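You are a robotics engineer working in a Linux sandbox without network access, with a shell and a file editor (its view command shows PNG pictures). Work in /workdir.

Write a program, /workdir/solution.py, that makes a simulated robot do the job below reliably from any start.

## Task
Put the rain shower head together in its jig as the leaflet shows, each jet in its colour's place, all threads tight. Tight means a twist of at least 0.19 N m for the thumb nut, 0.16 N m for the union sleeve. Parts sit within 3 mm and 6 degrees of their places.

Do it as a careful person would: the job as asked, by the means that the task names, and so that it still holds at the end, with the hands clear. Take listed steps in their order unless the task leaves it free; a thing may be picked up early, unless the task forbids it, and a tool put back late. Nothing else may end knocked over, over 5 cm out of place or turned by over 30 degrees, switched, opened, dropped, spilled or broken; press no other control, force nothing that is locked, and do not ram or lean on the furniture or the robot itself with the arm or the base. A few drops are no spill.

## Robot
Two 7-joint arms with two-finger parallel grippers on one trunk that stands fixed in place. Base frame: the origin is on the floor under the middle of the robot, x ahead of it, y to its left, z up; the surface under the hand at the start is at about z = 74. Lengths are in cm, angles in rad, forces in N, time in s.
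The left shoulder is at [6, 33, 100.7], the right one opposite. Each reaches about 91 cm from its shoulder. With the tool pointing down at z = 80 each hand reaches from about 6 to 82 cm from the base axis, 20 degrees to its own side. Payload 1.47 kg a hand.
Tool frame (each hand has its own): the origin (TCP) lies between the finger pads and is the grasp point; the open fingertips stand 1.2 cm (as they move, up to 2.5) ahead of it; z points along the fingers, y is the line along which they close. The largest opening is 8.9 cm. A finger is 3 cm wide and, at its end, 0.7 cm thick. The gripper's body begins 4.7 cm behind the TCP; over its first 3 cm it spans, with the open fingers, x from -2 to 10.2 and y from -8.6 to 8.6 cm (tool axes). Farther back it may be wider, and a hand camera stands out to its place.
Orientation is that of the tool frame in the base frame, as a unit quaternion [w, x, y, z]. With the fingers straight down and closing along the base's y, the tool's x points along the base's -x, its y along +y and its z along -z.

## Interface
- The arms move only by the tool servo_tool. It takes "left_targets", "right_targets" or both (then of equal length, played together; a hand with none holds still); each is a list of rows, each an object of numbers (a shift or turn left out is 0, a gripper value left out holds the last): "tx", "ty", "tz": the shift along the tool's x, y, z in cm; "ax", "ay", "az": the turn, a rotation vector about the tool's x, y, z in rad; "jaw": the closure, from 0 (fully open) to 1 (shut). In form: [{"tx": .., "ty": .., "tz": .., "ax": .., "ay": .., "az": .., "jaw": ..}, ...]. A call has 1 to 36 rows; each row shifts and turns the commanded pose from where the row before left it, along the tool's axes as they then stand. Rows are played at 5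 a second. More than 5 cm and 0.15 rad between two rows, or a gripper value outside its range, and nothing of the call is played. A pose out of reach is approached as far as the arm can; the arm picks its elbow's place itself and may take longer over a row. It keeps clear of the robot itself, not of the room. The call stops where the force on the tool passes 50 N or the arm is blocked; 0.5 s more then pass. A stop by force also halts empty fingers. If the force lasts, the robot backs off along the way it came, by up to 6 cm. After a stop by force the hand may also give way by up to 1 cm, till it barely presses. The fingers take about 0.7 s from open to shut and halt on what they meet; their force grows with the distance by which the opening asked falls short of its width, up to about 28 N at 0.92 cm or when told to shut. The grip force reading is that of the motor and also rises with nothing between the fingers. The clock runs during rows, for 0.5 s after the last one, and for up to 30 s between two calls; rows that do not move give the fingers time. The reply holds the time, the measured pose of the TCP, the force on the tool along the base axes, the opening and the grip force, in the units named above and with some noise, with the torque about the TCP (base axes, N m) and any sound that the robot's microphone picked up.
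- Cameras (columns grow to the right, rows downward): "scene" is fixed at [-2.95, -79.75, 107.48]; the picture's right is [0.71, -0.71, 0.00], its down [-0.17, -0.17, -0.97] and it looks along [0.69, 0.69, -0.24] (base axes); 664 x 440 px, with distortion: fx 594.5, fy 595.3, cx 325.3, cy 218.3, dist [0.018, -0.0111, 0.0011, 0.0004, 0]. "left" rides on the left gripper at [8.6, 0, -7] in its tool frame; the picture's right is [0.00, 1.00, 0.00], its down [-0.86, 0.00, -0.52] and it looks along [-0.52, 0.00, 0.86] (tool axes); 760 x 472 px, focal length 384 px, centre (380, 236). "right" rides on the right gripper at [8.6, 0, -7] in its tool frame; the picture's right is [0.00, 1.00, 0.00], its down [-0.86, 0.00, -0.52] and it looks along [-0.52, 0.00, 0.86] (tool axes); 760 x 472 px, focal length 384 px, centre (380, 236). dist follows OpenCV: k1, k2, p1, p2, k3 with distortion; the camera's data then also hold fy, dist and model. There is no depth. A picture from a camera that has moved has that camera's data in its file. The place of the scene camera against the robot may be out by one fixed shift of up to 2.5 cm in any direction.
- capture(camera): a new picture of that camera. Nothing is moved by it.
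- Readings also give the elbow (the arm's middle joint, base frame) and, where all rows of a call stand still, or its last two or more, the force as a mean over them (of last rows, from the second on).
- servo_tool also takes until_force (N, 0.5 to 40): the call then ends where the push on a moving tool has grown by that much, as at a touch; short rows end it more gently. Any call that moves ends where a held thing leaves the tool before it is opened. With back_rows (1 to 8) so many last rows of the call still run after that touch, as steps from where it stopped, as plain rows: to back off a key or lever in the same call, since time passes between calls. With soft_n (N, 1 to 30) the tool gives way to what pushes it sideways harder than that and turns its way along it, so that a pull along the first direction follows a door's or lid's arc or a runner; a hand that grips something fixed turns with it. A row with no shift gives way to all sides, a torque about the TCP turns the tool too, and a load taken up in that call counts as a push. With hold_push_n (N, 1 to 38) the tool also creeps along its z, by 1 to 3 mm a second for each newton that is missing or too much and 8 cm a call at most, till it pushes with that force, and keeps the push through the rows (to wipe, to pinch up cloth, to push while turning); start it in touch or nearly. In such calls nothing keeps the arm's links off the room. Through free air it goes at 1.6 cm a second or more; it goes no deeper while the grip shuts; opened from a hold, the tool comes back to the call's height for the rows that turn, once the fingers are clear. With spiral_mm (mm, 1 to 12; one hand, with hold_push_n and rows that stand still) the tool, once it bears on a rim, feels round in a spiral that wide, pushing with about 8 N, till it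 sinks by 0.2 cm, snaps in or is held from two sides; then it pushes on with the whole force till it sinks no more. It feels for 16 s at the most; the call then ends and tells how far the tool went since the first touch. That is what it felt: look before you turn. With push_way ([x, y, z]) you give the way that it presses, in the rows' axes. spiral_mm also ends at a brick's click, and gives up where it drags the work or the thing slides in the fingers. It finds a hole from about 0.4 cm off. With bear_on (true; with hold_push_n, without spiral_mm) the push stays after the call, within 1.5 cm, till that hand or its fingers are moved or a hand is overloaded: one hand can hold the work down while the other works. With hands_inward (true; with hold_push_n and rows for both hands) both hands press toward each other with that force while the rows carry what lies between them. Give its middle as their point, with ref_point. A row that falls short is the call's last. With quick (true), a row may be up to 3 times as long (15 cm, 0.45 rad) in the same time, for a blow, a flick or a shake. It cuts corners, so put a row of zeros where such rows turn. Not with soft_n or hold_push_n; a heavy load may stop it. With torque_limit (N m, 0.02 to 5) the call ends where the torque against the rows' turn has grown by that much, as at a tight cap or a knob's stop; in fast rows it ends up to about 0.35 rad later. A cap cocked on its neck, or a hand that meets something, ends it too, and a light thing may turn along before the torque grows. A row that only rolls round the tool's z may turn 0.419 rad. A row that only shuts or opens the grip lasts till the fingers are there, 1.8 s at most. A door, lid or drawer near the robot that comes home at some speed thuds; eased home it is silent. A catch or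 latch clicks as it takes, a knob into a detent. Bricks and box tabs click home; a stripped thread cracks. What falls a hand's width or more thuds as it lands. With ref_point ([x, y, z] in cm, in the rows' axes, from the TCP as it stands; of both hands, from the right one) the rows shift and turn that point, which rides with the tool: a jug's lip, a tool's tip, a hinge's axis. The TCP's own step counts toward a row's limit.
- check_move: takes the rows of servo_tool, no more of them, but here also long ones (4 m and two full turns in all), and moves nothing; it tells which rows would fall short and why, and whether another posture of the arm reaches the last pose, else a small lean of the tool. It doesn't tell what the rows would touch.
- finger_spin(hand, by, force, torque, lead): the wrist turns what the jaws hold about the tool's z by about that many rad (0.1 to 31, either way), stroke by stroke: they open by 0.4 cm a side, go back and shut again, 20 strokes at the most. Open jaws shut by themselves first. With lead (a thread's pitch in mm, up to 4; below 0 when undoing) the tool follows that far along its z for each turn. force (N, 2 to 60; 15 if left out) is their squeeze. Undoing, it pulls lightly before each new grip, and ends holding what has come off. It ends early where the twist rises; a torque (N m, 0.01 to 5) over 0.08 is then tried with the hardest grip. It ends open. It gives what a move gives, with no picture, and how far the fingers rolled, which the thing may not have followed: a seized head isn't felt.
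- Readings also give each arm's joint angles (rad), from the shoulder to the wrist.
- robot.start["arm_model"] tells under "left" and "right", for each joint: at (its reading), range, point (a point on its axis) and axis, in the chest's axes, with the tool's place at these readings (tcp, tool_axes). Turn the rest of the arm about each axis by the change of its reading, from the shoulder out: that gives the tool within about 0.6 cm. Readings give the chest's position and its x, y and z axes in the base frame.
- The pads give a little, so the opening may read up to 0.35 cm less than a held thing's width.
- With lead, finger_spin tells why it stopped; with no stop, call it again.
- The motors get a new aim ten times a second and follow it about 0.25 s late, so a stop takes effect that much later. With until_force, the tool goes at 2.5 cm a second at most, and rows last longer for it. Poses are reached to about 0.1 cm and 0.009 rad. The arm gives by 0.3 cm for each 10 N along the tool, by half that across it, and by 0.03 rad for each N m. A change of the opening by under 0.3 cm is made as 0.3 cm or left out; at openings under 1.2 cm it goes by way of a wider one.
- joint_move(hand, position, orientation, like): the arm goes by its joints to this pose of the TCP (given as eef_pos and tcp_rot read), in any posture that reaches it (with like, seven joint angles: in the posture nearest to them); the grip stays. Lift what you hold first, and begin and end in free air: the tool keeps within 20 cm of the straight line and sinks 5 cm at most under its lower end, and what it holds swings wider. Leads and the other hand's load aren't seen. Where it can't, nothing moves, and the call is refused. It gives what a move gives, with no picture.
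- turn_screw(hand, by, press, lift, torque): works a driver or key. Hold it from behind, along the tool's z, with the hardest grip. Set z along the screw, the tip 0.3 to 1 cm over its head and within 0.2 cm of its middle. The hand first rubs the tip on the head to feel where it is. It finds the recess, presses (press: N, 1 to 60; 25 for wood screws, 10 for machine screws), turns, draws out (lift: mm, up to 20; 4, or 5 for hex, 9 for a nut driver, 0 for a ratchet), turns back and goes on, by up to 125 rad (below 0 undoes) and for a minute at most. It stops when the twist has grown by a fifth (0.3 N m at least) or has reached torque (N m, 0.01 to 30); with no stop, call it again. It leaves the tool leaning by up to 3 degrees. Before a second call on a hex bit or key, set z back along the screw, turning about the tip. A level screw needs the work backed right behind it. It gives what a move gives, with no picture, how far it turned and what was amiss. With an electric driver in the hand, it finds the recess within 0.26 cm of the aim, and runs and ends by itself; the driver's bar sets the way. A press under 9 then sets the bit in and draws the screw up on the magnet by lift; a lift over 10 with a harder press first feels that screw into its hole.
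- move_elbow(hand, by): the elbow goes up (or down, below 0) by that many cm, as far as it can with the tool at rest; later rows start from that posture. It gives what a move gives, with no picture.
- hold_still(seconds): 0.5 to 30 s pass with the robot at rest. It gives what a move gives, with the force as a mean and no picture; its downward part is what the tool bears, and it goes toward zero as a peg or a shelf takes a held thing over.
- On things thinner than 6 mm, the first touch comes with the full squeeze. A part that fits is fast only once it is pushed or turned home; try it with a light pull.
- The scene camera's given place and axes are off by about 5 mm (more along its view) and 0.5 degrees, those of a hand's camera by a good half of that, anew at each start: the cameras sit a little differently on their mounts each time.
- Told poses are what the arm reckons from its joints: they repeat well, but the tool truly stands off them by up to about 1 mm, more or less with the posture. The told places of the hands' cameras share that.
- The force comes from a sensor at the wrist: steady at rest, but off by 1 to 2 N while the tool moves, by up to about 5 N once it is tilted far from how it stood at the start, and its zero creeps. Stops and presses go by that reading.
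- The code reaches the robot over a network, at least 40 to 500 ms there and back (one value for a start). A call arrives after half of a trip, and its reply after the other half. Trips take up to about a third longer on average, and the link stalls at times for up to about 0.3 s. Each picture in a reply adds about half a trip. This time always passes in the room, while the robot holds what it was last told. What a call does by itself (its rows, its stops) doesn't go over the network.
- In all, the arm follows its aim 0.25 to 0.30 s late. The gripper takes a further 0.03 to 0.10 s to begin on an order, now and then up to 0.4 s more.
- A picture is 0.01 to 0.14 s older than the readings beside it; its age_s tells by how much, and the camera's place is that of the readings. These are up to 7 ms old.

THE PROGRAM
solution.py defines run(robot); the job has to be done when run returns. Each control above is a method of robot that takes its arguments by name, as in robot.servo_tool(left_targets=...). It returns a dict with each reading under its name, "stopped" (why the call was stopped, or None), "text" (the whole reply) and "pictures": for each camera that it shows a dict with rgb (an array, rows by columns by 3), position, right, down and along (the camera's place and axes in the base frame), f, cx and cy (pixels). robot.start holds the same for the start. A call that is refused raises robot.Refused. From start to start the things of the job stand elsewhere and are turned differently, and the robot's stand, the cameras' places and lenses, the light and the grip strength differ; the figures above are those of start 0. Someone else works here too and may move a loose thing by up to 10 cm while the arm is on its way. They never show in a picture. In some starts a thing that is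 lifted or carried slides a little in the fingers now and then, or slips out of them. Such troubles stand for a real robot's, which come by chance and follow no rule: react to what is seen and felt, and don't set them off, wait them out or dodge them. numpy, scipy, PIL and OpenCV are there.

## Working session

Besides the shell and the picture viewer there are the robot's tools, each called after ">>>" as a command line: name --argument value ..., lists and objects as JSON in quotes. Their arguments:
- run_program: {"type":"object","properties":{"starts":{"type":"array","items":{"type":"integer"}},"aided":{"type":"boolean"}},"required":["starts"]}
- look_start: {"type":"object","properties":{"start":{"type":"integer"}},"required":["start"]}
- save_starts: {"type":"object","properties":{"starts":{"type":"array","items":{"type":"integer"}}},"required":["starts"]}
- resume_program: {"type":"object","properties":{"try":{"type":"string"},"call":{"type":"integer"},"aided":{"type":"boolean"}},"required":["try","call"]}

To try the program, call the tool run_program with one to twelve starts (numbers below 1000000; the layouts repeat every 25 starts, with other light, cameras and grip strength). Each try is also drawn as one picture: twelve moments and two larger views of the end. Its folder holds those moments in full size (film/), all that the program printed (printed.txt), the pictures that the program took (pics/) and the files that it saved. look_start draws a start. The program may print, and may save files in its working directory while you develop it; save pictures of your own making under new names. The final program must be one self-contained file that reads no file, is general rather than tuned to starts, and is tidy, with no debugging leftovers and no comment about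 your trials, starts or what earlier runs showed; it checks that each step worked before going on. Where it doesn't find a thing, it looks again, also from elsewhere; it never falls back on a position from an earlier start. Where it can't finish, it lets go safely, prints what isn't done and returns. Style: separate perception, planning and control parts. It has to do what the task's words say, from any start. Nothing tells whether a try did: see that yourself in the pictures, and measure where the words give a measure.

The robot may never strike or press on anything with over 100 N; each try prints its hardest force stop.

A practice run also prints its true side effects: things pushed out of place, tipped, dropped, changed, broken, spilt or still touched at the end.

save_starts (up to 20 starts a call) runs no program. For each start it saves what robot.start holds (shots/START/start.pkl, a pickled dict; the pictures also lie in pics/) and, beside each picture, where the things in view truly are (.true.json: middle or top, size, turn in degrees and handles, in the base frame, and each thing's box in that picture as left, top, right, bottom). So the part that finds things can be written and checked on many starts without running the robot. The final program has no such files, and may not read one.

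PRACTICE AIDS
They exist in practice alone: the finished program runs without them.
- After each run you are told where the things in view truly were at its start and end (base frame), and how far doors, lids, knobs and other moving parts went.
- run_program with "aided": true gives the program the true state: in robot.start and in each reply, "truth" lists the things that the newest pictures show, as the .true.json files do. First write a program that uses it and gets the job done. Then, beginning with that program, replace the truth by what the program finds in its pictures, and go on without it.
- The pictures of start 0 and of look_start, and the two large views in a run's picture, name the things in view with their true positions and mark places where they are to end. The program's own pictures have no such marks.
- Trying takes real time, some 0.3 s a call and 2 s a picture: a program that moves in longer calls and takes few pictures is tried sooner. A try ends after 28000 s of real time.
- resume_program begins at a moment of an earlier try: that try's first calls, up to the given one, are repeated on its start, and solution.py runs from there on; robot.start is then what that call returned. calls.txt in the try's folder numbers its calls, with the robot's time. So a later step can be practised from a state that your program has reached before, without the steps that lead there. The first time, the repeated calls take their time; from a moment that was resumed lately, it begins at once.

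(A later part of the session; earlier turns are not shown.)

```bash
cd /workdir; sed -n 85,140p src/2_*.py; cat src/3_*.py
```

```text
        return self.f * local[..., :2] / np.maximum(local[..., 2:], 0.5) + self.centre

    def on_level(self, pixels, z):
        """Where the rays through these pixels meet the level z."""
        pose = self.pose
        rays = np.insert((pixels - self.centre) / self.f, 2, 1, axis=-1) @ pose.R.T
        return pose.p + rays * (z - pose.p[2]) / np.minimum(rays[..., 2:], -0.05)

    def hide(self, points, margin):
        """Leaves the outline of these points, and margin pixels round it, out of account."""
        hull = cv2.convexHull(self.project(points).round().astype(np.int32))
        cv2.fillConvexPoly(self.clear, hull, 0)
        cv2.polylines(self.clear, [hull], True, 0, 2 * margin)

    def at(self, pixels):
        """The index of the nearest pixels; what lies outside falls on the unclear border."""
        rows, cols = self.clear.shape
        return (np.clip(pixels[..., 1] + 0.5, 0, rows - 1).astype(int),
                np.clip(pixels[..., 0] + 0.5, 0, cols - 1).astype(int))

    def sees(self, points):
        return self.clear[self.at(self.project(points))] > 0

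    def colour(self, name, index):
        return COLOURS[name](*np.moveaxis(self.tone[index], -1, 0))

    def oddness(self, things, index):
        """How rich the picture is in edges that the things don't account for."""
        edges = np.linalg.norm(self.grain, axis=-1)
        for thing in things:
            for column, line_number in self.outline(thing.shape, thing.pose)[1]:
                cv2.circle(edges, (int(column), int(line_number)), 6, 0, -1)
        return 3 * cv2.GaussianBlur(edges, (0, 0), 3)[index]

    def outline(self, shape, pose):
        """The shape's visible edge points, with their pixels and normals in the picture."""
        edges = shape.edges(pose.inverse()(self.pose.p))
        points = pose(edges[:, :3])
        pixels = self.project(points)
        along = unit(self.project(points + 0.01 * edges[:, 3:] @ pose.R.T) - pixels)
        return points, pixels, along[:, ::-1] * [1, -1]

    def nearest_edges(self, pixels, normals, reach):
        """How far along each normal the picture has an edge, and a weight for it."""
        steps = np.arange(-reach - 0.75, reach + 0.8, 0.25)
        way = pixels[:, None] + normals[:, None] * steps[:, None]
        values = np.stack([map_coordinates(self.rgb[..., c], [way[..., 1], way[..., 0]], order=1, mode="nearest")
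                           for c in range(3)], axis=-1)
        rise = np.linalg.norm(values[:, 6:] - values[:, :-6], axis=-1)
        steps = steps[3:-3]
        peak = np.zeros_like(rise, bool)
        peak[:, 1:-1] = (rise[:, 1:-1] >= rise[:, :-2]) & (rise[:, 1:-1] > rise[:, 2:])
        contrast = peak * rise / (values[:, 3:-3].mean(-1) + 25)
        best = (contrast * np.exp(-0.7 * (steps / reach) ** 2)).argmax(axis=1)
        weight = ramp(contrast[np.arange(len(best)), best], 0.04, 0.2) * self.clear[self.at(pixels)]
        return steps[best], weight


def block(middle, yaw, half_x, half_y, radius, top):
    """An obstacle: a rectangle, grown by radius, that reaches from the table up to top."""
    return [middle[0], middle[1], yaw, half_x, half_y, radius, top]


def frame_blocks(pose, middle, half_width, height):
    walls = pose(middle * heading(np.arange(4) * 90 * DEG) + height * UP)
    return [block(wall, pose.yaw + i * 90 * DEG, half_width, middle + half_width, 0, wall[2])
            for i, wall in enumerate(walls)]


def blocks_of(thing):
    shape, pose = thing.shape, thing.pose
    if shape is SEAL:
        return frame_blocks(pose, SEAL_WALL, shape.half - SEAL_WALL, shape.height)
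    if shape is COVER:
        face = pose @ Pose(shape.height * UP)
        return [block(face.p, pose.yaw, shape.half, shape.half, 0, face.p[2])] + blocks_of(Thing(SPIGOT, face))
    if thing.upright:
        sections = shape.sections + ([(shape.ball[0], 0, sum(shape.ball))] if shape.ball else [])
        return [block(pose.p, 0, 0, 0, r, pose.p[2] + z1) for r, _, z1 in sections]
    return [block(thing.middle, bearing(pose.axis), max(0, shape.height / 2 - 0.7) * np.sin(pose.tilt), 0,
                  shape.radius, thing.middle[2] + shape.depth(np.pi - pose.tilt))]


def plan_distance(points, blocks):
    """The distance, seen from above, from each point (rows) to each block (columns)."""
    x, y, yaw, half_x, half_y, radius, _ = np.reshape(blocks, (-1, 7)).T
    dx, dy = points[:, :1] - x, points[:, 1:2] - y
    u = abs(dx * np.cos(yaw) + dy * np.sin(yaw)) - half_x
    v = abs(dy * np.cos(yaw) - dx * np.sin(yaw)) - half_y
    return np.hypot(np.maximum(u, 0), np.maximum(v, 0)) + np.minimum(np.maximum(u, v), 0) - radius


class Scene:
    """What is known of the table and the things on it."""

    def __init__(self, views, plate, leaflet):
        self.plate, self.leaflet = plate, leaflet
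        self.inland = cv2.distanceTransform(np.pad(find_table(views), 1), cv2.DIST_L2, 3)[1:-1, 1:-1] * CELL
        self.loose, self.built, self.clutter = [], [], []
        self.variety = 0.0      # how much chance goes into the choice of a move, so that a failed one isn't repeated

    def note_clutter(self, views):
        """Takes what else lies on the table for obstacles."""
        cells = xyz(MAP_X, MAP_Y, TABLE_Z).reshape(-1, 3)
        known = np.minimum(plan_distance(cells, self.blocks()).min(1), self.leaflet_distance(cells) - 6)
        bare = (known.reshape(MAP_X.shape) > 0.5) & (self.inland > 2)
        self.clutter = [block(middle, yaw, *half, 0, TABLE_Z + 1.7) for middle, yaw, half in find_clutter(views, bare)]

    def blocks(self, without=()):
        plate = self.plate
        found = [block(plate.p, plate.yaw, JIG_HALF, JIG_HALF, 0, plate.p[2])] + self.clutter
        found += frame_blocks(plate, JIG_HALF - 0.95, 0.95, RIM_HEIGHT)
        found += [block(foot, 0, 0, 0, STUD.radius, foot[2] + STUD.height) for foot in plate(STUD_FEET)]
        found += [b for thing in self.loose + self.built if thing not in without for b in blocks_of(thing)]
        return np.array(found)

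    def leaflet_distance(self, points):
        u, v, w = self.leaflet.inverse()(points).T
        return np.max([w * np.cos(LEAFLET_SLOPE) - u * np.sin(LEAFLET_SLOPE), w - LEAFLET_HEIGHT,
                       abs(v) - LEAFLET_HALF - 0.5], axis=0)

    def from_edge(self, point):
        """How far the point lies inside the table's edge."""
        cell = np.round((point[:2] - [MAP_X[0, 0], MAP_Y[0, 0]]) / CELL).astype(int)
        return self.inland[tuple(np.clip(cell, 0, np.array(MAP_X.shape) - 1))]

    def floors(self):
        """The blocks that are wide enough for a part to lie on."""
        return [b for b in self.blocks() if min(b[3:5]) > 2]

    def floor_at(self, point):
        return max([TABLE_Z] + [b[6] for b in self.floors() if plan_distance(point[None], b) < 0])

    def missing(self, shape):
        return KIT.get(shape, 1) - sum(thing.shape is shape for thing in self.loose + self.built)

    def has_room(self, point, gap):
        """Whether a small part can be there: on the table, and gap or more from other small things."""
        narrow = [b for b in self.blocks() if min(b[3:5]) < 0.5]
        return (self.from_edge(point) > 1 and self.leaflet_distance(point[None])[0] > 0
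                and plan_distance(point[None], narrow).min() > gap)

    def take_stock(self, views):
        """Adds the parts that the views plainly show standing."""
        things = [find_flat(shape, views, TABLE_Z) for shape in (SEAL, COVER)]
        things += [find_standing(shape, spot, floor, best_views(views, spot))
                   for shape in KIT for spot, floor in self._candidates(shape, views)]
        for thing in sorted(things, key=lambda thing: -thing.score):
            plain = thing.score > SURE and (thing.shape not in KIT or self.has_room(thing.middle, 0.5))
            if plain and self.missing(thing.shape):
                self.loose.append(thing)

    def leads(self, shape, views):
        """Where the views seem to show a missing part, the likeliest first."""
        if shape is SEAL:
            things = [find_flat(shape, views, TABLE_Z + rise) for rise in (0, 1, 2)]
        elif shape is COVER:
            spigots = [find_standing(SPIGOT, spot, floor + shape.height + rise, best_views(views, spot))
                       for spot, floor in self._candidates(SPIGOT, views) for rise in (0, 1, 2, 3)]
            things = [Thing(shape, spigot.pose.raised(-shape.height), spigot.score / 2) for spigot in spigots]
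            things.append(find_flat(shape, views, TABLE_Z))
        else:
            places = itertools.chain(self._candidates(shape, views), self._odd_places(views))
            things = [find_fallen(shape, spot, floor, best_views(views, spot)) for spot, floor in places]
        leads = []
        for thing in sorted(things, key=lambda thing: -thing.score):
            apart = all(flat_distance(thing.middle, lead.middle) > 2 for lead in leads)
            if thing.score > (0.15 if shape in KIT else 0.05) and apart and self._is_new(thing):
                leads.append(thing)
        return leads

    def identify(self, guess, views):
        """The part near guess as close views show it, or None."""
        shape, floor = guess.shape, self.floor_at(guess.middle)
        found = [loosened(shape, settle(shape, guess.pose, views, 0.8).pose, views, True)]
        if shape in KIT:
            found.append(find_fallen(shape, guess.middle, floor, views))
            found[-1].score += 0.06
        if best(found).score < 0.7:
            found.append(find_propped(guess, views))
        found = [thing for thing in found if thing.score > LIKELY and self._is_new(thing)]
        return best(found) if found else None

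    def _is_new(self, thing):
        return all(np.linalg.norm(thing.middle - other.middle) > 1.3 for other in self.loose + self.built
                   if (thing.shape in KIT and other.shape in KIT))

    def _candidates(self, shape, views):
        for floor in {TABLE_Z} | {b[6] for b in self.floors()}:
            for spot in spots(views, shape.colour, floor + min(0.7 * shape.height, 2.2)):
                if self.floor_at(spot) == floor and self.has_room(spot, 0.3) and best_views(views, spot):
                    yield spot, floor

    def _odd_places(self, views):
        """On the steel of the shower head, where pale parts don't stand out by their colour."""
        floor = self.floor_at(self.plate.p)
        for spot in spots(views, [Thing(face_plate(), self.plate), *self.built], floor + 1.2, View.oddness):
            if abs(self.plate.inverse()(spot)[:2]).max() < 7 and self.has_room(spot, 0) and best_views(views, spot):
                yield spot, floor
```

```bash
cd /workdir; cat src/4_*.py
```

```text
# =============================================================================
# Planning
# =============================================================================

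FINGERS_DOWN = np.diag([1.0, -1.0, -1.0])
WRIST_TO_TCP, WRIST_OFFSET, ARM_REACH = 24.7, 7.6, 63.3
YAW_RANGE = 145 * DEG       # of the wrist, either way from the direction in which the arm points
HAND_BALLS = np.array([[0, -3, -8.5, 3.5], [0, 3, -8.5, 3.5], [0, 0, -13, 5], [0, 0, -19, 5], [0, 0, -25, 5.5],
                       [5, 0, -9.5, 2], [8.6, -2, -7.6, 2.9], [8.6, 2, -7.6, 2.9]])
GRIP_MARGIN, RELEASE_MARGIN = 1.5, 0.9      # of the opening over a part's width
LOOK_HEIGHT = 5.0
FREE_SPEED, CARRY_SPEED = 4.8, 3.2          # cm a row
TURN_SPEED, ROLL_SPEED = 0.14, 0.41         # rad a row
TRAVEL_LEVEL = TABLE_Z + BALL_JOINT.height + 0.4   # nothing loose on the table is as high
CHANCE = np.random.default_rng(0)


@dataclass
class Thread:
    torque: float           # from which it is tight
    length: float           # how far it draws its part in
    lead: float             # the same for one turn


@dataclass(eq=False)
class Seat:
    """The place of one part in the shower head."""
    shape: object
    foot: np.ndarray        # in the face plate's frame
    entry: float            # how far it sinks from the first possible touch
    thread: Thread = None
    part: Thing = None      # that has been fitted
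    tight: bool = False
    attempts: int = 0

    @property
    def done(self):
        return self.part is not None and (self.tight or self.thread is None)

    def pose(self, scene):
        return scene.plate @ Pose(self.foot)

    def holds(self, scene, thing, slack=1.0):
        """Whether the thing is of the right kind and sits in this seat."""
        off = self.pose(scene).inverse() @ thing.pose
        tilt, rise = (15 * DEG, 0.35) if self.thread else (5 * DEG, 0.25) if self.shape in KIT else (1 * DEG, 0.17)
        return (thing.shape is self.shape and np.hypot(*off.p[:2]) < 0.7 and off.tilt < slack * tilt
                and -1 < off.p[2] < slack * rise)


def leaflet_steps():
    """The seats in the order of the leaflet; like parts go in from left to right."""
    spigot_top = RIM_HEIGHT + COVER.height + SPIGOT.height
    limiter = spigot_top - 0.7
    ball = limiter + LIMITER.height - 0.55
    pipe_top, sleeve = ball + BALL_JOINT.height, spigot_top - 0.35
    jets = sorted(zip(JET_FOR_HOLE, HOLES), key=lambda pair: -pair[1][1])
    studs = sorted(STUD_FEET, key=lambda foot: -foot[1])
    return ([Seat(shape, hole - 0.55 * UP, 0.55) for shape, hole in jets]
            + [Seat(SEAL, 0 * UP, STUD.height), Seat(COVER, RIM_HEIGHT * UP, STUD.height - RIM_HEIGHT)]
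            + [Seat(NUT, foot + (STUD.height - 0.55) * UP, 0.55, Thread(0.19, 0.55, 0.08)) for foot in studs]
            + [Seat(LIMITER, limiter * UP, 0.7), Seat(BALL_JOINT, ball * UP, 0.55),
               Seat(SLEEVE, sleeve * UP, pipe_top - sleeve, Thread(0.16, 0.45, 0.15)),
               Seat(FILTER, (pipe_top - 1.03) * UP, 1.03)])


def hand_rotation(yaw, lean, roll=0.0):
    """The tool's axes with the camera toward yaw and the fingers leaning that way from straight down."""
    return Rotation.from_euler("ZYX", [yaw, -lean, roll]).as_matrix() @ FINGERS_DOWN


def hand_angles(pose, shoulder):
    """Yaw, lean and roll of a tool pose; the yaw runs on through the wrist's whole range."""
    yaw, pitch, roll = Rotation.from_matrix(pose.R @ FINGERS_DOWN).as_euler("ZYX")
    outward = bearing(pose.p - shoulder)
    return np.array([outward + wrap(yaw - outward), -pitch, roll])


def between(start, goal, shoulder, shares):
    """Tool poses on the way from start to goal that keep the wrist within its range."""
    a, b = hand_angles(start, shoulder), hand_angles(goal, shoulder)
    return [Pose(start.p + share * (goal.p - start.p), hand_rotation(*(a + share * (b - a)))) for share in shares]


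def reach_cost(shoulder, pose, strain=0.0):
    """0 where the arm holds the tool pose with ease, infinite where it can't. A strain of 1 uses up the reserves."""
    joint = pose.p - WRIST_TO_TCP * pose.axis - shoulder
    wrist = joint - WRIST_OFFSET * unit(joint - (joint @ pose.axis) * pose.axis)
    twist = abs(wrap(pose.yaw - bearing(pose.p - shoulder)))
    lowest = shoulder[2] + joint[2] - WRIST_OFFSET * np.sin(pose.tilt)
    if (np.linalg.norm(wrist) > ARM_REACH + 0.7 * strain or np.hypot(*wrist[:2]) < 14 - 4 * strain
            or twist > YAW_RANGE + 15 * DEG * strain or lowest < TABLE_Z + 7):
        return np.inf
    crossing = max(0, -pose.p[1] * np.sign(shoulder[1]))
    return 1.5 * ramp(np.linalg.norm(wrist), ARM_REACH - 4, ARM_REACH) ** 2 + (twist / YAW_RANGE) ** 2 + crossing / 40


def hand_balls(opening):
    """Points with radii, in the tool frame, that cover the underside of the hand."""
    finger = [(x, y, 0) for x in (-1.5, -0.75, 0, 0.75, 1.5) for y in (0, 0.7)]
    finger += [(x, y, back) for x in (-1.5, 1.5) for y in (0, 0.7) for back in (1, 2, 3)]
    finger += [(x, 1.35, back) for x in (-0.6, 0.6) for back in (0.8, 2, 3.2)]
    finger += [(x, y, back) for x in (-1.9, 0, 1.9) for y, back in ((0, 4.1), (1.4, 4.2), (2.8, 5.8), (4.2, 7.5))]
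    x, y, back = np.array(finger).T
    return np.vstack([np.column_stack([x, side * (opening / 2 + y), fingertip(opening) - back, 0 * x])
                      for side in (-1, 1)] + [HAND_BALLS])


def part_balls(held):
    """The same for the underside of a held part."""
    shape = held.shape
    if shape in KIT:
        points = [circle(r, z) for r, *ends in shape.sections for z in ends]
    else:
        points = [square(half, 0)[::2] for half in ((shape.half, 6, 4, 2) if shape is COVER else (shape.half,))]
    return np.insert(held.pose(np.vstack(points)[:, :3]), 3, 0, axis=1)


class Room:
    """The free space round the things of a scene."""

    def __init__(self, scene, without=()):
        self.scene, self.blocks = scene, scene.blocks(without)

    def clearance(self, pose, balls):
        """The least gap of the balls at pose. Heights are well known, so gaps in height count fourfold."""
        points, radii = pose(balls[:, :3]), balls[:, 3:]
        near = self.blocks[plan_distance(pose.p[None], self.blocks)[0] < 20]
        over = 4 * (points[:, 2:] - radii - near[:, 6])
        gaps = np.maximum(plan_distance(points, near) - radii, over)
        return min(gaps.min(initial=np.inf), 4 * (points[:, 2:] - radii - TABLE_Z).min(),
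                   (self.scene.leaflet_distance(points) - 1.3 * radii[:, 0]).min())

    def cost(self, shoulder, pose, balls):
        """How awkward it is to bring the hand down to pose; infinite where it can't be done."""
        cost = max(reach_cost(shoulder, pose), reach_cost(shoulder, pose.raised(8)))
        if cost == np.inf:
            return cost
        gap = self.clearance(pose, balls)
        return cost + 2.5 * ramp(gap, 0.8, 0.15) ** 2 + self.scene.variety * CHANCE.random() if gap > 0.15 else np.inf

    def lift_clear(self, pose, balls):
        while self.clearance(pose.raised(-0.6), balls) < 0.8:
            pose = pose.raised(0.5)
        return pose

    def route(self, shoulder, start, goal, balls):
        """The corners of a low way from start to goal that passes over everything, or None."""
        ends = [pose.raised(max(0, TRAVEL_LEVEL - (pose(balls[:, :3])[:, 2] - balls[:, 3]).min())) for pose in (start, goal)]
        lowest = min(end.p[2] for end in ends)
        ways = sorted(itertools.product(np.arange(0, 26, 1.0), (0, 10, 20)), key=lambda way: way[0] + 0.7 * way[1])
        for rise, retreat in ways:
            tops = [end.raised(max(0, lowest + rise - end.p[2])) for end in ends]
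            way = [tops[0], *(top.shifted([-retreat, 0, 0]) for top in tops if retreat), tops[1]]
            if all(self._passable(shoulder, a, b, balls) for a, b in zip(way, way[1:])):
                return way + [goal]
        return None

    def _passable(self, shoulder, start, goal, balls):
        swing = abs(hand_angles(start, shoulder) - hand_angles(goal, shoulder)).sum()
        steps = int(np.linalg.norm(goal.p - start.p) / 1.5 + swing / 0.15) + 2
        return all(reach_cost(shoulder, pose, 1.0) < np.inf and self.clearance(pose.raised(-1.0), balls) > 1.2
                   for pose in between(start, goal, shoulder, np.linspace(0, 1, steps)))


def pinch(point, under, rotation, width):
    """The tool pose that takes point between the pads, their lowest corner this far under it."""
    lean = np.arcsin(rotation[2, 0])
    sin, cos = abs(np.sin(lean)) + 1e-9, np.cos(lean)
    inset = np.clip((under - 0.15 * cos) / sin, 0.25, 1.5 - 0.6 * ramp(abs(lean), 0, 25 * DEG))
    depth = min((under - inset * sin) / cos, 1.0)
    return Pose(point - rotation @ [np.sign(lean) * (inset - 1.5), 0, fingertip(width) - depth], rotation)


@dataclass
class Move:
    """A way to take a part with one arm and put it somewhere."""
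    cost: float
    arm: object
    pick: Pose
    place: Pose
    width: float


YAWS = np.arange(-180, 180, 15) * DEG


def pinch_points(thing, floor):
    """Yields the points at which a round part can be pinched, how far under each the pads reach, and the width there."""
    shape, pose, hold = thing.shape, thing.pose, thing.shape.hold
    if pose.tilt < 35 * DEG:
        yield pose(hold.pinch * UP), hold.pinch - hold.lowest, hold.width
        return
    for radius, z0, z1 in shape.sections:
        point = pose(UP * (hold.pinch if z0 < hold.pinch < z1 else (z0 + z1) / 2))
        wider = [pose(z * UP)[2] + np.sqrt(r ** 2 - radius ** 2) * np.sin(pose.tilt)
                 for r, *ends in shape.sections if r > radius for z in ends]
        free = point[2] - max([floor, *wider]) - 0.17
        if free > 0.12:
            yield from ((point, under, 2 * radius) for under in set(np.clip([0.35, 1.1], 0, max(free, 0.2))))


def grips(thing, floor, leans):
    """Yields the tool poses in which the thing can be gripped, each with the width between the pads and a cost."""
    shape, pose, hold = thing.shape, thing.pose, thing.shape.hold
    if shape in KIT:
        yaws = YAWS + (0 if thing.upright else bearing(pose.axis))
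        for (point, under, width), yaw, lean in itertools.product(pinch_points(thing, floor), yaws, leans):
            skew = abs(pose.axis @ heading(yaw + 90 * DEG))
            if skew < 0.55:
                yield pinch(point, under, hand_rotation(yaw, lean), width), width, 8 * skew + 1.1 - under
        return
    places = [(0 * UP, yaw) for yaw in YAWS]
    if shape is SEAL:
        places = [(SEAL_WALL * heading(wall), wall + side) for wall in YAWS[::6] for side in (-90 * DEG, 90 * DEG)]
    for (point, yaw), lean in itertools.product(places, leans):
        tool = pinch(point + hold.pinch * UP, hold.pinch - hold.lowest, hand_rotation(yaw, lean), hold.width)
        yield pose @ tool, hold.width, 0


def as_held(thing, tool):
    """The thing in the frame of a tool that grips it: the pads turn its axis into their plane."""
    pose = tool.inverse() @ thing.pose
    squaring = unit(np.cross([0, 1, 0], pose.axis)) * np.arcsin(pose.axis[1])
    return Thing(thing.shape, pose.turned(squaring, [0, 0, 2.0]))


def set_down(held, middle, yaw, tilt=0.0):
    """The tool pose, its camera toward yaw, that has the held part's middle at middle and its top
    leaning that way by tilt."""
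    up = held.pose.axis
    sideways = unit(np.array([0, -1.0, 0]) + up[1] * up)
    R = turn(yaw * UP) @ turn([0, tilt, 0]) @ np.array([np.cross(sideways, up), sideways, up])
    return Pose(middle - R @ held.middle, R)


def seated_poses(held, goal):
    """The tool poses that have the held part at goal, or turned there in a way that makes no difference."""
    if held.shape in KIT:
        return [set_down(held, goal(held.shape.middle), yaw) for yaw in YAWS]
    return [goal.turned(quarter * 90 * DEG * UP, goal.p) @ held.pose.inverse() for quarter in range(4)]


def aligned(held, tool, goal):
    """The tool pose next to tool that has the held part at goal."""
    if held.shape in KIT:
        return set_down(held, goal(held.shape.middle), bearing(np.cross(UP, tool.R[:, 1])))
    return max(seated_poses(held, goal), key=lambda pose: np.trace(pose.R.T @ tool.R))


def hook_poses(held, place):
    """The way in for the seal frame, which shrinks in a grip: tipped, its far wall goes
    down behind the far studs, is drawn against them, and is laid level round all four."""
    seal = place @ held.pose
    across = place.R[:, 1] * np.sign(place.R[:, 1] @ (seal.p - place.p))
    wall = seal.p - SEAL_WALL * across
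    tipped = place.turned(7 * DEG * np.cross(UP, across), wall)
    over = STUD.height + 0.35
    return [tipped.raised(over + 2.5).shifted(3.5 * across), tipped.raised(over).shifted(3.5 * across),
            tipped.raised(over), place.raised(1.3)]


def pick_options(room, arms, thing, leans):
    """Yields cost, arm, tool pose, width and the part as held, for each way to pick the thing up."""
    for (pose, width, cost), arm in itertools.product(grips(thing, room.scene.floor_at(thing.middle), leans), arms):
        cost += room.cost(arm.shoulder, pose, hand_balls(width + GRIP_MARGIN))
        if cost < np.inf:
            yield cost, arm, pose, width, as_held(thing, pose)


def cheapest_picks(room, arms, thing, leans):
    """Of the picks that leave the part alike in the same hand, the cheapest."""
    picks = {}
    for option in sorted(pick_options(room, arms, thing, leans), key=lambda option: option[0]):
        _, arm, _, _, held = option
        attitude = held.pose.axis if thing.shape in KIT else held.pose.R.ravel()
        picks.setdefault((arm, *np.round(attitude * 20 + 0.25)), option)
    return list(picks.values())


def plan_fitting(scene, arms, thing, seat):
    """The best move that takes the thing straight to its seat, or None."""
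    room, moves = Room(scene, [thing]), []
    righting = thing.shape in (BALL_JOINT, FILTER) and thing.pose.tilt > 35 * DEG
    if not (righting or thing.upright):
        return None
    leans = np.array([-28, -20, -10, 0] if righting else [0, 10, 20, 28, 36]) * DEG
    for cost, arm, pick, width, held in cheapest_picks(room, arms, thing, leans):
        balls = hand_balls(width + RELEASE_MARGIN)
        for place in seated_poses(held, seat.pose(scene)):
            if thing.shape is SEAL and room.clearance(hook_poses(held, place)[1], part_balls(held)) < 0.2:
                continue
            total = cost + room.cost(arm.shoulder, place, balls) + abs(np.pi - place.tilt) / (30 * DEG)
            moves.append(Move(total, arm, pick, place, width))
    return cheapest(moves)


def cheapest(moves):
    return min((move for move in moves if move.cost < np.inf), key=lambda move: move.cost, default=None)


def free_spots(room, shape, near):
    """A few bare places on the table with room for the shape, the handiest first."""
    scene = room.scene
    size = shape.height / 2 + 2.5 if shape in KIT else 1.42 * shape.half + 0.5
    cells = xyz(MAP_X, MAP_Y, TABLE_Z)[::5, ::5][scene.inland[::5, ::5] > size + 3]
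    gap = np.minimum(plan_distance(cells, room.blocks).min(1), scene.leaflet_distance(cells) - 3) - size
    cost = np.linalg.norm(cells[:, :2] - near[:2], axis=1) - 4 * np.minimum(gap, 4)
    chosen = []
    for cell in cells[gap > 0][np.argsort(cost[gap > 0])]:
        if len(chosen) < 6 and all(flat_distance(cell, other) > 9 for other in chosen):
            chosen.append(cell)
    return chosen


def release_cost(shape, tilt):
    """How unwelcome it is to let a part go on the table at this tilt: least where it falls on its foot."""
    if shape not in KIT or tilt <= shape.steady:
        return 4 * tilt
    rest = min((*shape.rests, np.pi), key=lambda rest: abs(rest - tilt))
    return 3 + 3 * rest + 8 * abs(tilt - rest)


def plan_release(room, picks, spots):
    """The best move that begins with one of the picks and leaves the part at one of the spots, or None."""
    options = [(pick[0] + release_cost(pick[4].shape, abs(tilt)) + 0.4 * rank, pick, spot, tilt)
               for pick in picks for rank, spot in enumerate(spots)
               for tilt in (np.arange(-180, 180, 4) * DEG if pick[4].shape in KIT else [0.0])
               if set_down(pick[4], spot, 0, tilt).tilt > 120 * DEG]
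    moves = [Move(np.inf, *[None] * 4)]
    for cost, (_, arm, pick, width, held), spot, tilt in sorted(options, key=lambda option: option[0]):
        if cost > min(move.cost for move in moves):
            break
        depth = held.shape.depth(abs(tilt)) if held.shape in KIT else held.shape.middle[2]
        for yaw in YAWS[::2]:
            place = set_down(held, spot + depth * UP, yaw, tilt)
            toward_robot = max(0, -np.sin(tilt) * np.cos(yaw))
            more = room.cost(arm.shoulder, place, hand_balls(width + GRIP_MARGIN)) + toward_robot
            moves.append(Move(cost + more, arm, pick, place, width))
        moves = [min(moves, key=lambda move: move.cost)]
    return cheapest(moves)


def plan_put_down(scene, arm):
    """The best move that leaves the held part on the table, or None."""
    room = Room(scene)
    spots = free_spots(room, arm.held.shape, np.array([52, arm.pose.p[1] + 15 * arm.sign]))
    return plan_release(room, [(0, arm, arm.pose, arm.opening, arm.held)], spots)


def plan_regrip(scene, arms, thing, seat):
    """The best move that leaves the thing on the table in a handier place or attitude, or None."""
    room = Room(scene, [thing])
    spots = free_spots(room, thing.shape, np.array([52, 0.5 * seat.pose(scene).p[1] + 0.6 * thing.middle[1]]))
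    picks = cheapest_picks(room, arms, thing, np.array([-28, -15, 0, 15, 30, 42, 54]) * DEG)
    return plan_release(room, [(cost + np.pi - pose.tilt, arm, pose, *rest) for cost, arm, pose, *rest in picks], spots)


def plan_nudge(scene, arms, thing, seat):
    """The best push with shut fingers, or None: one that makes the seal frame drop off
    the rim into its seat, or one that brings a small part to where there is more room."""
    room, others = Room(scene), Room(scene, [thing])
    if thing.shape in KIT:
        ways, half = heading(YAWS[::2]), max(thing.shape.radius, thing.shape.height / 2)
    else:
        downhill = bearing(thing.pose.axis)
        ways, half = [heading(downhill - wrap(downhill - seat.pose(scene).yaw, 90 * DEG))], thing.shape.half
    moves = []
    for way, arm, yaw, lean, rise in itertools.product(ways, arms, YAWS[::6], (0, 15 * DEG, 30 * DEG), (0.2, 0.8)):
        start = pinch(thing.middle - (half + 2.2) * way + rise * UP, 0.3, hand_rotation(bearing(way) + yaw, lean), 0)
        end = start.shifted(3.5 * way)
        gain = min(others.clearance(Pose(thing.middle + 2 * way), np.zeros((1, 4))), 3)
        cost = room.cost(arm.shoulder, start, hand_balls(0)) + reach_cost(arm.shoulder, end) + lean + rise - gain
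        moves.append(Move(cost, arm, start, end, 0))
    return cheapest(moves)


@dataclass
class Stroke:
    """How an arm turns a threaded part: from the first yaw, clockwise, to the last."""
    merit: float
    arm: object
    lean: float
    first: float
    last: float

    def pose(self, thing, yaw):
        """The tool pose at this yaw; it sinks a little along the stroke, as the thread does."""
        hold = thing.shape.hold
        point = thing.pose.p + (hold.pinch + 0.2 * ramp(yaw, self.last, self.first + 0.01)) * UP
        return pinch(point, hold.pinch - hold.lowest, hand_rotation(yaw, self.lean), hold.width)

    def arc(self, thing, start, end):
        """Tool poses, a row apart, from one yaw to another."""
        count = int(abs(end - start) / (TURN_SPEED if self.lean else ROLL_SPEED)) + 2
        return [self.pose(thing, yaw) for yaw in np.linspace(start, end, count)]


def plan_stroke(scene, arms, thing):
    """The stroke that turns the thing fast and with ease, or None."""
    room = Room(scene, [other for other in scene.built if other.shape in KIT and flat_distance(other.middle, thing.middle) < 1])
    balls, strokes = hand_balls(thing.shape.hold.width + RELEASE_MARGIN), []
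    for arm, lean in itertools.product(arms, np.array([0, 12, 20, 28, 36, 44]) * DEG):
        yaws = bearing(thing.pose.p - arm.shoulder) + np.arange(140, -141, -10) * DEG * (0.5 if lean else 1)
        poses = [Stroke(0, arm, lean, yaw, yaw).pose(thing, yaw) for yaw in yaws]
        usable = [reach_cost(arm.shoulder, pose.shifted(1.5 * unit(pose.p - arm.shoulder))) < np.inf
                  and room.clearance(pose, balls) > 0.5 for pose in poses]
        for ok, run in itertools.groupby(zip(usable, yaws), key=lambda pair: pair[0]):
            run = [yaw for _, yaw in run]
            sweep = run[0] - run[-1]
            if ok and sweep > 25 * DEG:
                pace = sweep / (5 + sweep * (3 if lean else 1))
                ease = 1 - 0.7 * lean - flat_distance(arm.shoulder, thing.pose.p) / 400
                strokes.append(Stroke(pace * ease, arm, lean, run[0], run[-1]))
    return max(strokes, key=lambda stroke: stroke.merit, default=None)


def sighting(tool, point, height=0.0):
    """The tool pose, shifted level, from which the camera shows point in its middle column,
    this far (in focal lengths) over the picture's middle."""
    camera = tool @ CAMERA_IN_TOOL
    ray = camera.R @ [0, -height, 1]
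    return tool.shifted(point - camera.p - ray * (point[2] - camera.p[2]) / ray[2])


def viewpoints(scene, arm, point, height, count):
    """Up to count tool poses, this high over point, that show it from sides as different as can be."""
    room, balls = Room(scene), hand_balls(0)
    poses = [sighting(Pose(point + height * UP, hand_rotation(yaw, lean * DEG)), point, 0.15)
             for yaw in YAWS[::2] for lean in (-18, 0, 15, 30, 45)]
    options = [(room.cost(arm.shoulder, pose, balls), pose) for pose in poses if room.clearance(pose, balls) > 1.5]
    options = [(cost, pose, unit(pose(CAMERA_IN_TOOL.p) - point)) for cost, pose in options if cost < np.inf]
    chosen = []
    while options and len(chosen) < count:
        def worth(option):
            spread = [np.linalg.norm(option[2] - other[2]) + 0.3 * abs(wrap(option[1].yaw - other[1].yaw))
                      for other in chosen]
            return min(spread, default=0) - 0.3 * option[0]
        chosen.append(options.pop(int(np.argmax([worth(option) for option in options]))))
    return sorted((pose for _, pose, _ in chosen), key=lambda pose: hand_angles(pose, arm.shoulder)[0])
```

```bash
cd /workdir; cat src/5_*.py src/9_dev.py
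```

```text
# =============================================================================
# Control
# =============================================================================

MAX_ROWS = 36
EASY_POSTURE = [0.0, 0.3, 0.0, 1.7, 0.0, 1.0, 0.0]


class Trouble(Exception):
    """A step didn't go as planned; it may be tried again."""


def jaw(opening):
    return {"jaw": float(np.clip(1 - opening / MAX_OPENING, 0, 1))}


def row(start, goal):
    step = start.inverse() @ goal
    values = np.r_[step.p, Rotation.from_matrix(step.R).as_rotvec()].round(5)
    return {key: float(value) for key, value in zip(("tx", "ty", "tz", "ax", "ay", "az"), values) if value}


def eased(rows_at_full_speed):
    """The share of a way that is done after each row, with a gentle start and end."""
    for count in itertools.count(1):
        speeds = np.minimum(np.minimum(np.arange(1, count + 1) / 2, np.arange(count, 0, -1) / 3), 1)
        if speeds.sum() >= rows_at_full_speed:
            return np.cumsum(speeds) / speeds.sum()


class Arm:
    """One arm with its gripper and camera. Its poses are in the frame that both arms share."""

    def __init__(self, robot, side):
        self.robot, self.side = robot, side
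        self.sign = 1 if side == "left" else -1
        self.shoulder = np.add(robot.start["chest position"], robot.start["arm_model"][side]["point"][0])
        self.rest = Pose([59, 56 * self.sign, TABLE_Z + 16], hand_rotation(20 * DEG * self.sign, 0))
        self.camera = Camera()
        self.reading_offset = np.zeros(3)
        self.held = None        # the part between the fingers, with its pose in the tool frame
        self.read(robot.start)
        self.aim = self.pose    # where the rows played so far should have brought the tool

    def read(self, reply):
        w, x, y, z = reply[f"{self.side}_tcp_rot"]
        self.pose = Pose(reply[f"{self.side}_eef_pos"] + self.reading_offset, Rotation.from_quat([x, y, z, w]).as_matrix())
        self.force, self.torque, self.joints = (np.array(reply[f"{self.side}_{name}"])
                                                for name in ("ft_force", "torque", "joint angles"))
        self.opening = reply[f"{self.side}_gripper_width"]

    @property
    def yaw(self):
        return hand_angles(self.pose, self.shoulder)[0]

    @property
    def resting(self):
        return flat_distance(self.pose.p, self.rest.p) < 3 and self.pose.p[2] > self.rest.p[2] - 1

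    def play(self, steps, opening=None, **options):
        """Plays the steps, each a tool pose or an opening of the fingers; opening is taken on
        the way. Tells whether one of the options ended them early."""
        rows = []
        for step in steps:
            if isinstance(step, Pose):
                rows.append(row(self.aim, step))
                self.aim = step
            else:
                rows.append(jaw(step))
        if opening is not None:
            rows[len(rows) // 2].update(jaw(opening))
        stopped = None
        while rows and not stopped:
            reply = self.robot.servo_tool(**{f"{self.side}_targets": rows[:MAX_ROWS]}, **options)
            self.read(reply)
            rows, stopped = rows[MAX_ROWS:], reply["stopped"]
        if stopped or "out of reach" in reply["text"]:
            self.aim = self.pose
        if stopped and "left the tool" in stopped:
            self.held = None
            raise Trouble(f"it slipped out of the {self.side} hand")
        if stopped and not options:
            raise Trouble(f"the {self.side} arm {stopped}")
        return bool(stopped)

    def go(self, *goals, speed=FREE_SPEED, **options):
        """Moves through the goals. Tells whether one of the options ended the move early."""
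        poses = [self.aim]
        for goal in goals:
            swing = np.linalg.norm(hand_angles(goal, self.shoulder) - hand_angles(poses[-1], self.shoulder))
            length = max(np.linalg.norm(goal.p - poses[-1].p) / speed, swing / TURN_SPEED)
            if length > 0.02 or goal is goals[-1]:
                poses += between(poses[-1], goal, self.shoulder, eased(length))
        ended_early = self.play(poses[1:], **options)
        if not ended_early and np.linalg.norm(self.pose.p - goals[-1].p) > 1.5:
            self.aim = self.pose
            raise Trouble(f"the {self.side} arm fell short of its aim")
        return ended_early

    def trim(self):
        """In free air: takes in part of what the tool stands off its aim. The rest is chance."""
        self.aim = between(self.aim, self.pose, self.shoulder, [0.6])[0]

    def align(self, goal):
        """Moves to goal, in free air, as exactly as the arm can."""
        for _ in range(4):
            self.go(goal, speed=1.5)
            self.trim()
            if flat_distance(self.pose.p, goal.p) < 0.07 and abs(self.pose.p[2] - goal.p[2]) < 0.12:
                break

    def look(self, wait=True):
        """Takes a picture, by default once the arm has come to rest in free air."""
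        if wait:
            self.play([self.aim])
            self.trim()
        view = View(self.robot.capture(camera=self.side)["pictures"][self.side], self.camera, self.opening)
        shift = view.tool.p - self.pose.p
        self.reading_offset += shift
        self.pose, self.aim = view.tool, self.aim.shifted(shift)
        return view

    def unwind(self):
        """At its rest: takes an easy posture again if joints have drifted toward their ends."""
        if abs(self.joints[::2]).max() > 1.6:
            x, y, z, w = Rotation.from_matrix(self.rest.R).as_quat()
            self.read(self.robot.joint_move(hand=self.side, position=self.rest.raised(3).p.tolist(),
                                            orientation=[float(v) for v in (w, x, y, z)], like=EASY_POSTURE))
            self.aim = self.pose

    def push(self, force, **options):
        """Bears down with this force."""
        self.play([self.aim] * 5, hold_push_n=force, push_way=(-self.pose.R[2]).tolist(), **options)
        self.aim = self.pose

    def grip(self, width, squeeze=None):
        """Shuts the fingers on something this wide, by squeeze more than that or else with
        full force. Tells whether they met it."""
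        self.play([width + 0.45, width - squeeze if squeeze else 0])
        return self.grips(width)

    def grips(self, width):
        return max(0.15, width - 0.5) < self.opening < width + 0.35

    def open(self, opening):
        self.held = None
        self.play([opening])
        self.aim = self.pose

    def twist(self, axis_point):
        """The torque on the tool about the upright line through axis_point."""
        return self.torque[2] + np.cross(self.pose.p - axis_point, self.force)[2] / 100


# ---------------- development wrapper ----------------
import sys, time, pickle, traceback
np.set_printoptions(precision=2, suppress=True, linewidth=200)
class Dev: call=0; t=0; truth=[]; crops=[]; fits=[]; quiet=False; job=None
def _f(v): return '['+' '.join(f'{x:.2f}' for x in np.ravel(v))+']'
def _who():
    return '/'.join([f.name for f in traceback.extract_stack() if f.name in vars(Job) and f.name not in('run','bring','follow_route','run_down','look_round')][-2:])
class Spy:
    def __init__(s, robot): s.r=robot; s.start=robot.start; s.Refused=robot.Refused
    def __getattr__(s, name):
        def call(**kw):
            r=getattr(s.r,name)(**kw); Dev.call+=1; Dev.t=r.get('t',Dev.t); Dev.truth=r.get('truth',Dev.truth)
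            if name!='capture':
                h=kw.get('hand') or ('left' if 'left_targets' in kw else 'right'); rows=kw.get(h+'_targets',[])
                a=[a for a in Dev.job.arms if a.side==h][0]; a.read(r)
                o={k:v for k,v in kw.items() if not k.endswith('targets') and k not in('push_way','like','orientation')}
                print(f'  #{Dev.call} {Dev.t} {_who()} {h[0]} n{len(rows)}',o or '',_f(a.pose.p),np.round(hand_angles(a.pose,a.shoulder)[:2]/DEG).astype(int),'F',a.force,'Tz',a.torque[2],'w',a.opening,r[h+'_gripper_force'],'J',a.joints.round(1),('STOP '+r['stopped'].split('): ')[-1][:48]) if r['stopped'] else '',('HEARD '+str(r['heard'])) if r.get('heard') else '',[l[:150] for l in r['text'].split('\n') if 'short' in l] or '')
            return r
        return call
def _crop(view,shape,pose,label,size=200):
    c=pose(shape.middle); u=view.project(c); d=view.pose.inverse()(c)[2]
    s=size/2/((3.0 if isinstance(shape,Round) else 12)*384/d)
    M=np.array([[s,0,size/2-s*u[0]],[0,s,size/2-s*u[1]]])
    im=(255*(cv2.warpAffine(view.rgb[...,::-1].copy(),M,(size,size)).clip(0,255)/255)**0.7).astype(np.uint8)
    for q in view.outline(shape,pose)[1]@M[:,:2].T+M[:,2]:
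        if 0<=q[0]<size-1 and 0<=q[1]<size-1: im[int(q[1]):int(q[1])+2,int(q[0]):int(q[0])+2]=(255,0,255)
    im=im[::-1,::-1].copy(); cv2.putText(im,label,(2,12),0,0.42,(0,0,0),3); cv2.putText(im,label,(2,12),0,0.42,(0,255,255)); return im
def _true(shape,pose):
    c=pose(shape.middle); T=[t for t in Dev.truth if t['name']==shape.name]
    if not T: return ''
    t=min(T,key=lambda t:np.linalg.norm(t['centre']-c)); return f"TRUE-est {_f(t['centre']-c)} tilt {t['tilt']} yaw {t['yaw']}" if np.linalg.norm(t['centre']-c)<25 else ''
def _note(tag,th,views,old=None):
    if views and ('pick' in tag or 'check_hold' in tag):
        for t in Dev.truth:
            if t['name']==th.shape.name and np.linalg.norm(t['centre']-th.middle)<3: tag+=' inhand'+_f(views[0].tool.inverse()(np.array(t['centre'])))
    print(f' SEE #{Dev.call} {tag} {th.shape.name} {_f(th.pose.p)} tilt {th.pose.tilt/DEG:.1f} yaw {th.pose.yaw/DEG:.1f} score {th.score:.2f}',('d '+_f(th.pose.p-old.p)) if old else '',_true(th.shape,th.pose))
    if views: Dev.crops.append((Dev.call,tag,th.shape.name,cv2.imencode('.jpg',_crop(views[-1],th.shape,th.pose,f'{Dev.call} {tag.split(" ")[0][-10:]} {th.score:.2f}'),[1,92])[1]))
_settle=settle
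def settle(shape,pose,views,*a,**k):
    th=_settle(shape,pose,views,*a,**k)
    if not Dev.quiet:
        _note(_who(),th,views,pose); Dev.fits.append((Dev.call,_who(),shape.name,pose.p,pose.R,th.pose.p,th.pose.R,[v.tag for v in views],a))
    return th
_fh=find_held
def find_held(held,view):
    th=_fh(held,view); _note('slid',Thing(th.shape,view.tool@th.pose,th.score),[view],view.tool@held.pose); return th
_vinit=View.__init__
def _vi(s,picture,camera,opening):
    _vinit(s,picture,camera,opening); s.tag=(Dev.call,[a.side for a in Dev.job.arms if a.camera is camera][0],opening); Dev.views.append((s.tag,Dev.truth))
View.__init__=_vi; Dev.views=[]; Dev.stocks=[]
def _spy_scene(name):
    old_f=getattr(Scene,name)
    def f(s,*a):
        views=a[-1]; old=list(s.loose); t=time.process_time(); Dev.quiet=True
        arg=None if len(a)<2 else a[0].name if name=='leads' else (a[0].shape.name,a[0].pose.p,a[0].pose.R)
        Dev.stocks.append((Dev.call,[v.tag for v in views],s.plate.p,s.plate.R,s.leaflet.p,s.leaflet.R,list(s.clutter),[[(x.shape.name,x.pose.p,x.pose.R) for x in l] for l in(s.loose,s.built)],name,arg))
        r=old_f(s,*a); Dev.quiet=False; cpu=round(time.process_time()-t,1)
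        if name=='take_stock':
            for th in s.loose: _note('stock',th,best_views(views,th.middle)[:1])
            print(' STOCK missing',[(k.name,s.missing(k)) for k in(*KIT,SEAL,COVER) if s.missing(k)],'cpu',cpu)
        elif name=='leads': print(f' LEADS #{Dev.call} k{len(Dev.stocks)-1}',[(_f(x.middle),round(x.pose.tilt/DEG),round(x.score,2)) for x in r[:4]],'cpu',cpu,'true',[(t['centre'],t['tilt']) for t in Dev.truth if t['name']==a[0].name])
        else:
            _note('identify' if r else 'NOTFOUND',r or a[0],views)
            tr=_true(a[0].shape,(r or a[0]).pose).split('yaw')[0].replace('TRUE-est','T')
            print(f'ID k{len(Dev.stocks)-1}',a[0].shape.name,(f'z{r.middle[2]:.1f} t{r.pose.tilt/DEG:.0f} s{r.score:.2f}' if r else 'none'),tr)
        return r
    setattr(Scene,name,f)
for _n in('take_stock','leads','identify'): _spy_scene(_n)
_choose=Job.choose
def _ch(s,seat):
    t=time.process_time(); th,m,pl=_choose(s,seat)
    print(' PLAN' if pl is plan_fitting and th.upright else 'PLAN',pl.__name__[5:],m.arm.side[0],*[np.round(hand_angles(p,m.arm.shoulder)[:2]/DEG).astype(int) for p in(m.pick,m.place)],f'c{m.cost:.1f}'); return th,m,pl
Job.choose=_ch
_jinit=Job.__init__
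def _ji(s,robot): _jinit(s,robot); Dev.job=s; experiment(s)
Job.__init__=_ji
def experiment(job): pass
_run=run
def run(robot):
    out=sys.stdout; sys.stdout=open('log.txt','w',buffering=1); t=time.time()
    try: _run(Spy(robot))
    except Exception: traceback.print_exc(file=sys.stdout); print('CRASH',file=out)
    finally:
        print('real',time.time()-t,'cpu',time.process_time())
        pickle.dump(dict(crops=Dev.crops,fits=Dev.fits,views=Dev.views,stocks=Dev.stocks,cams={a.side:(a.camera.mount,a.camera.offset) for a in Dev.job.arms}),open('dev.pkl','wb'))
        print('left',len(Dev.job.to_do),'real',int(time.time()-t),file=out)
```

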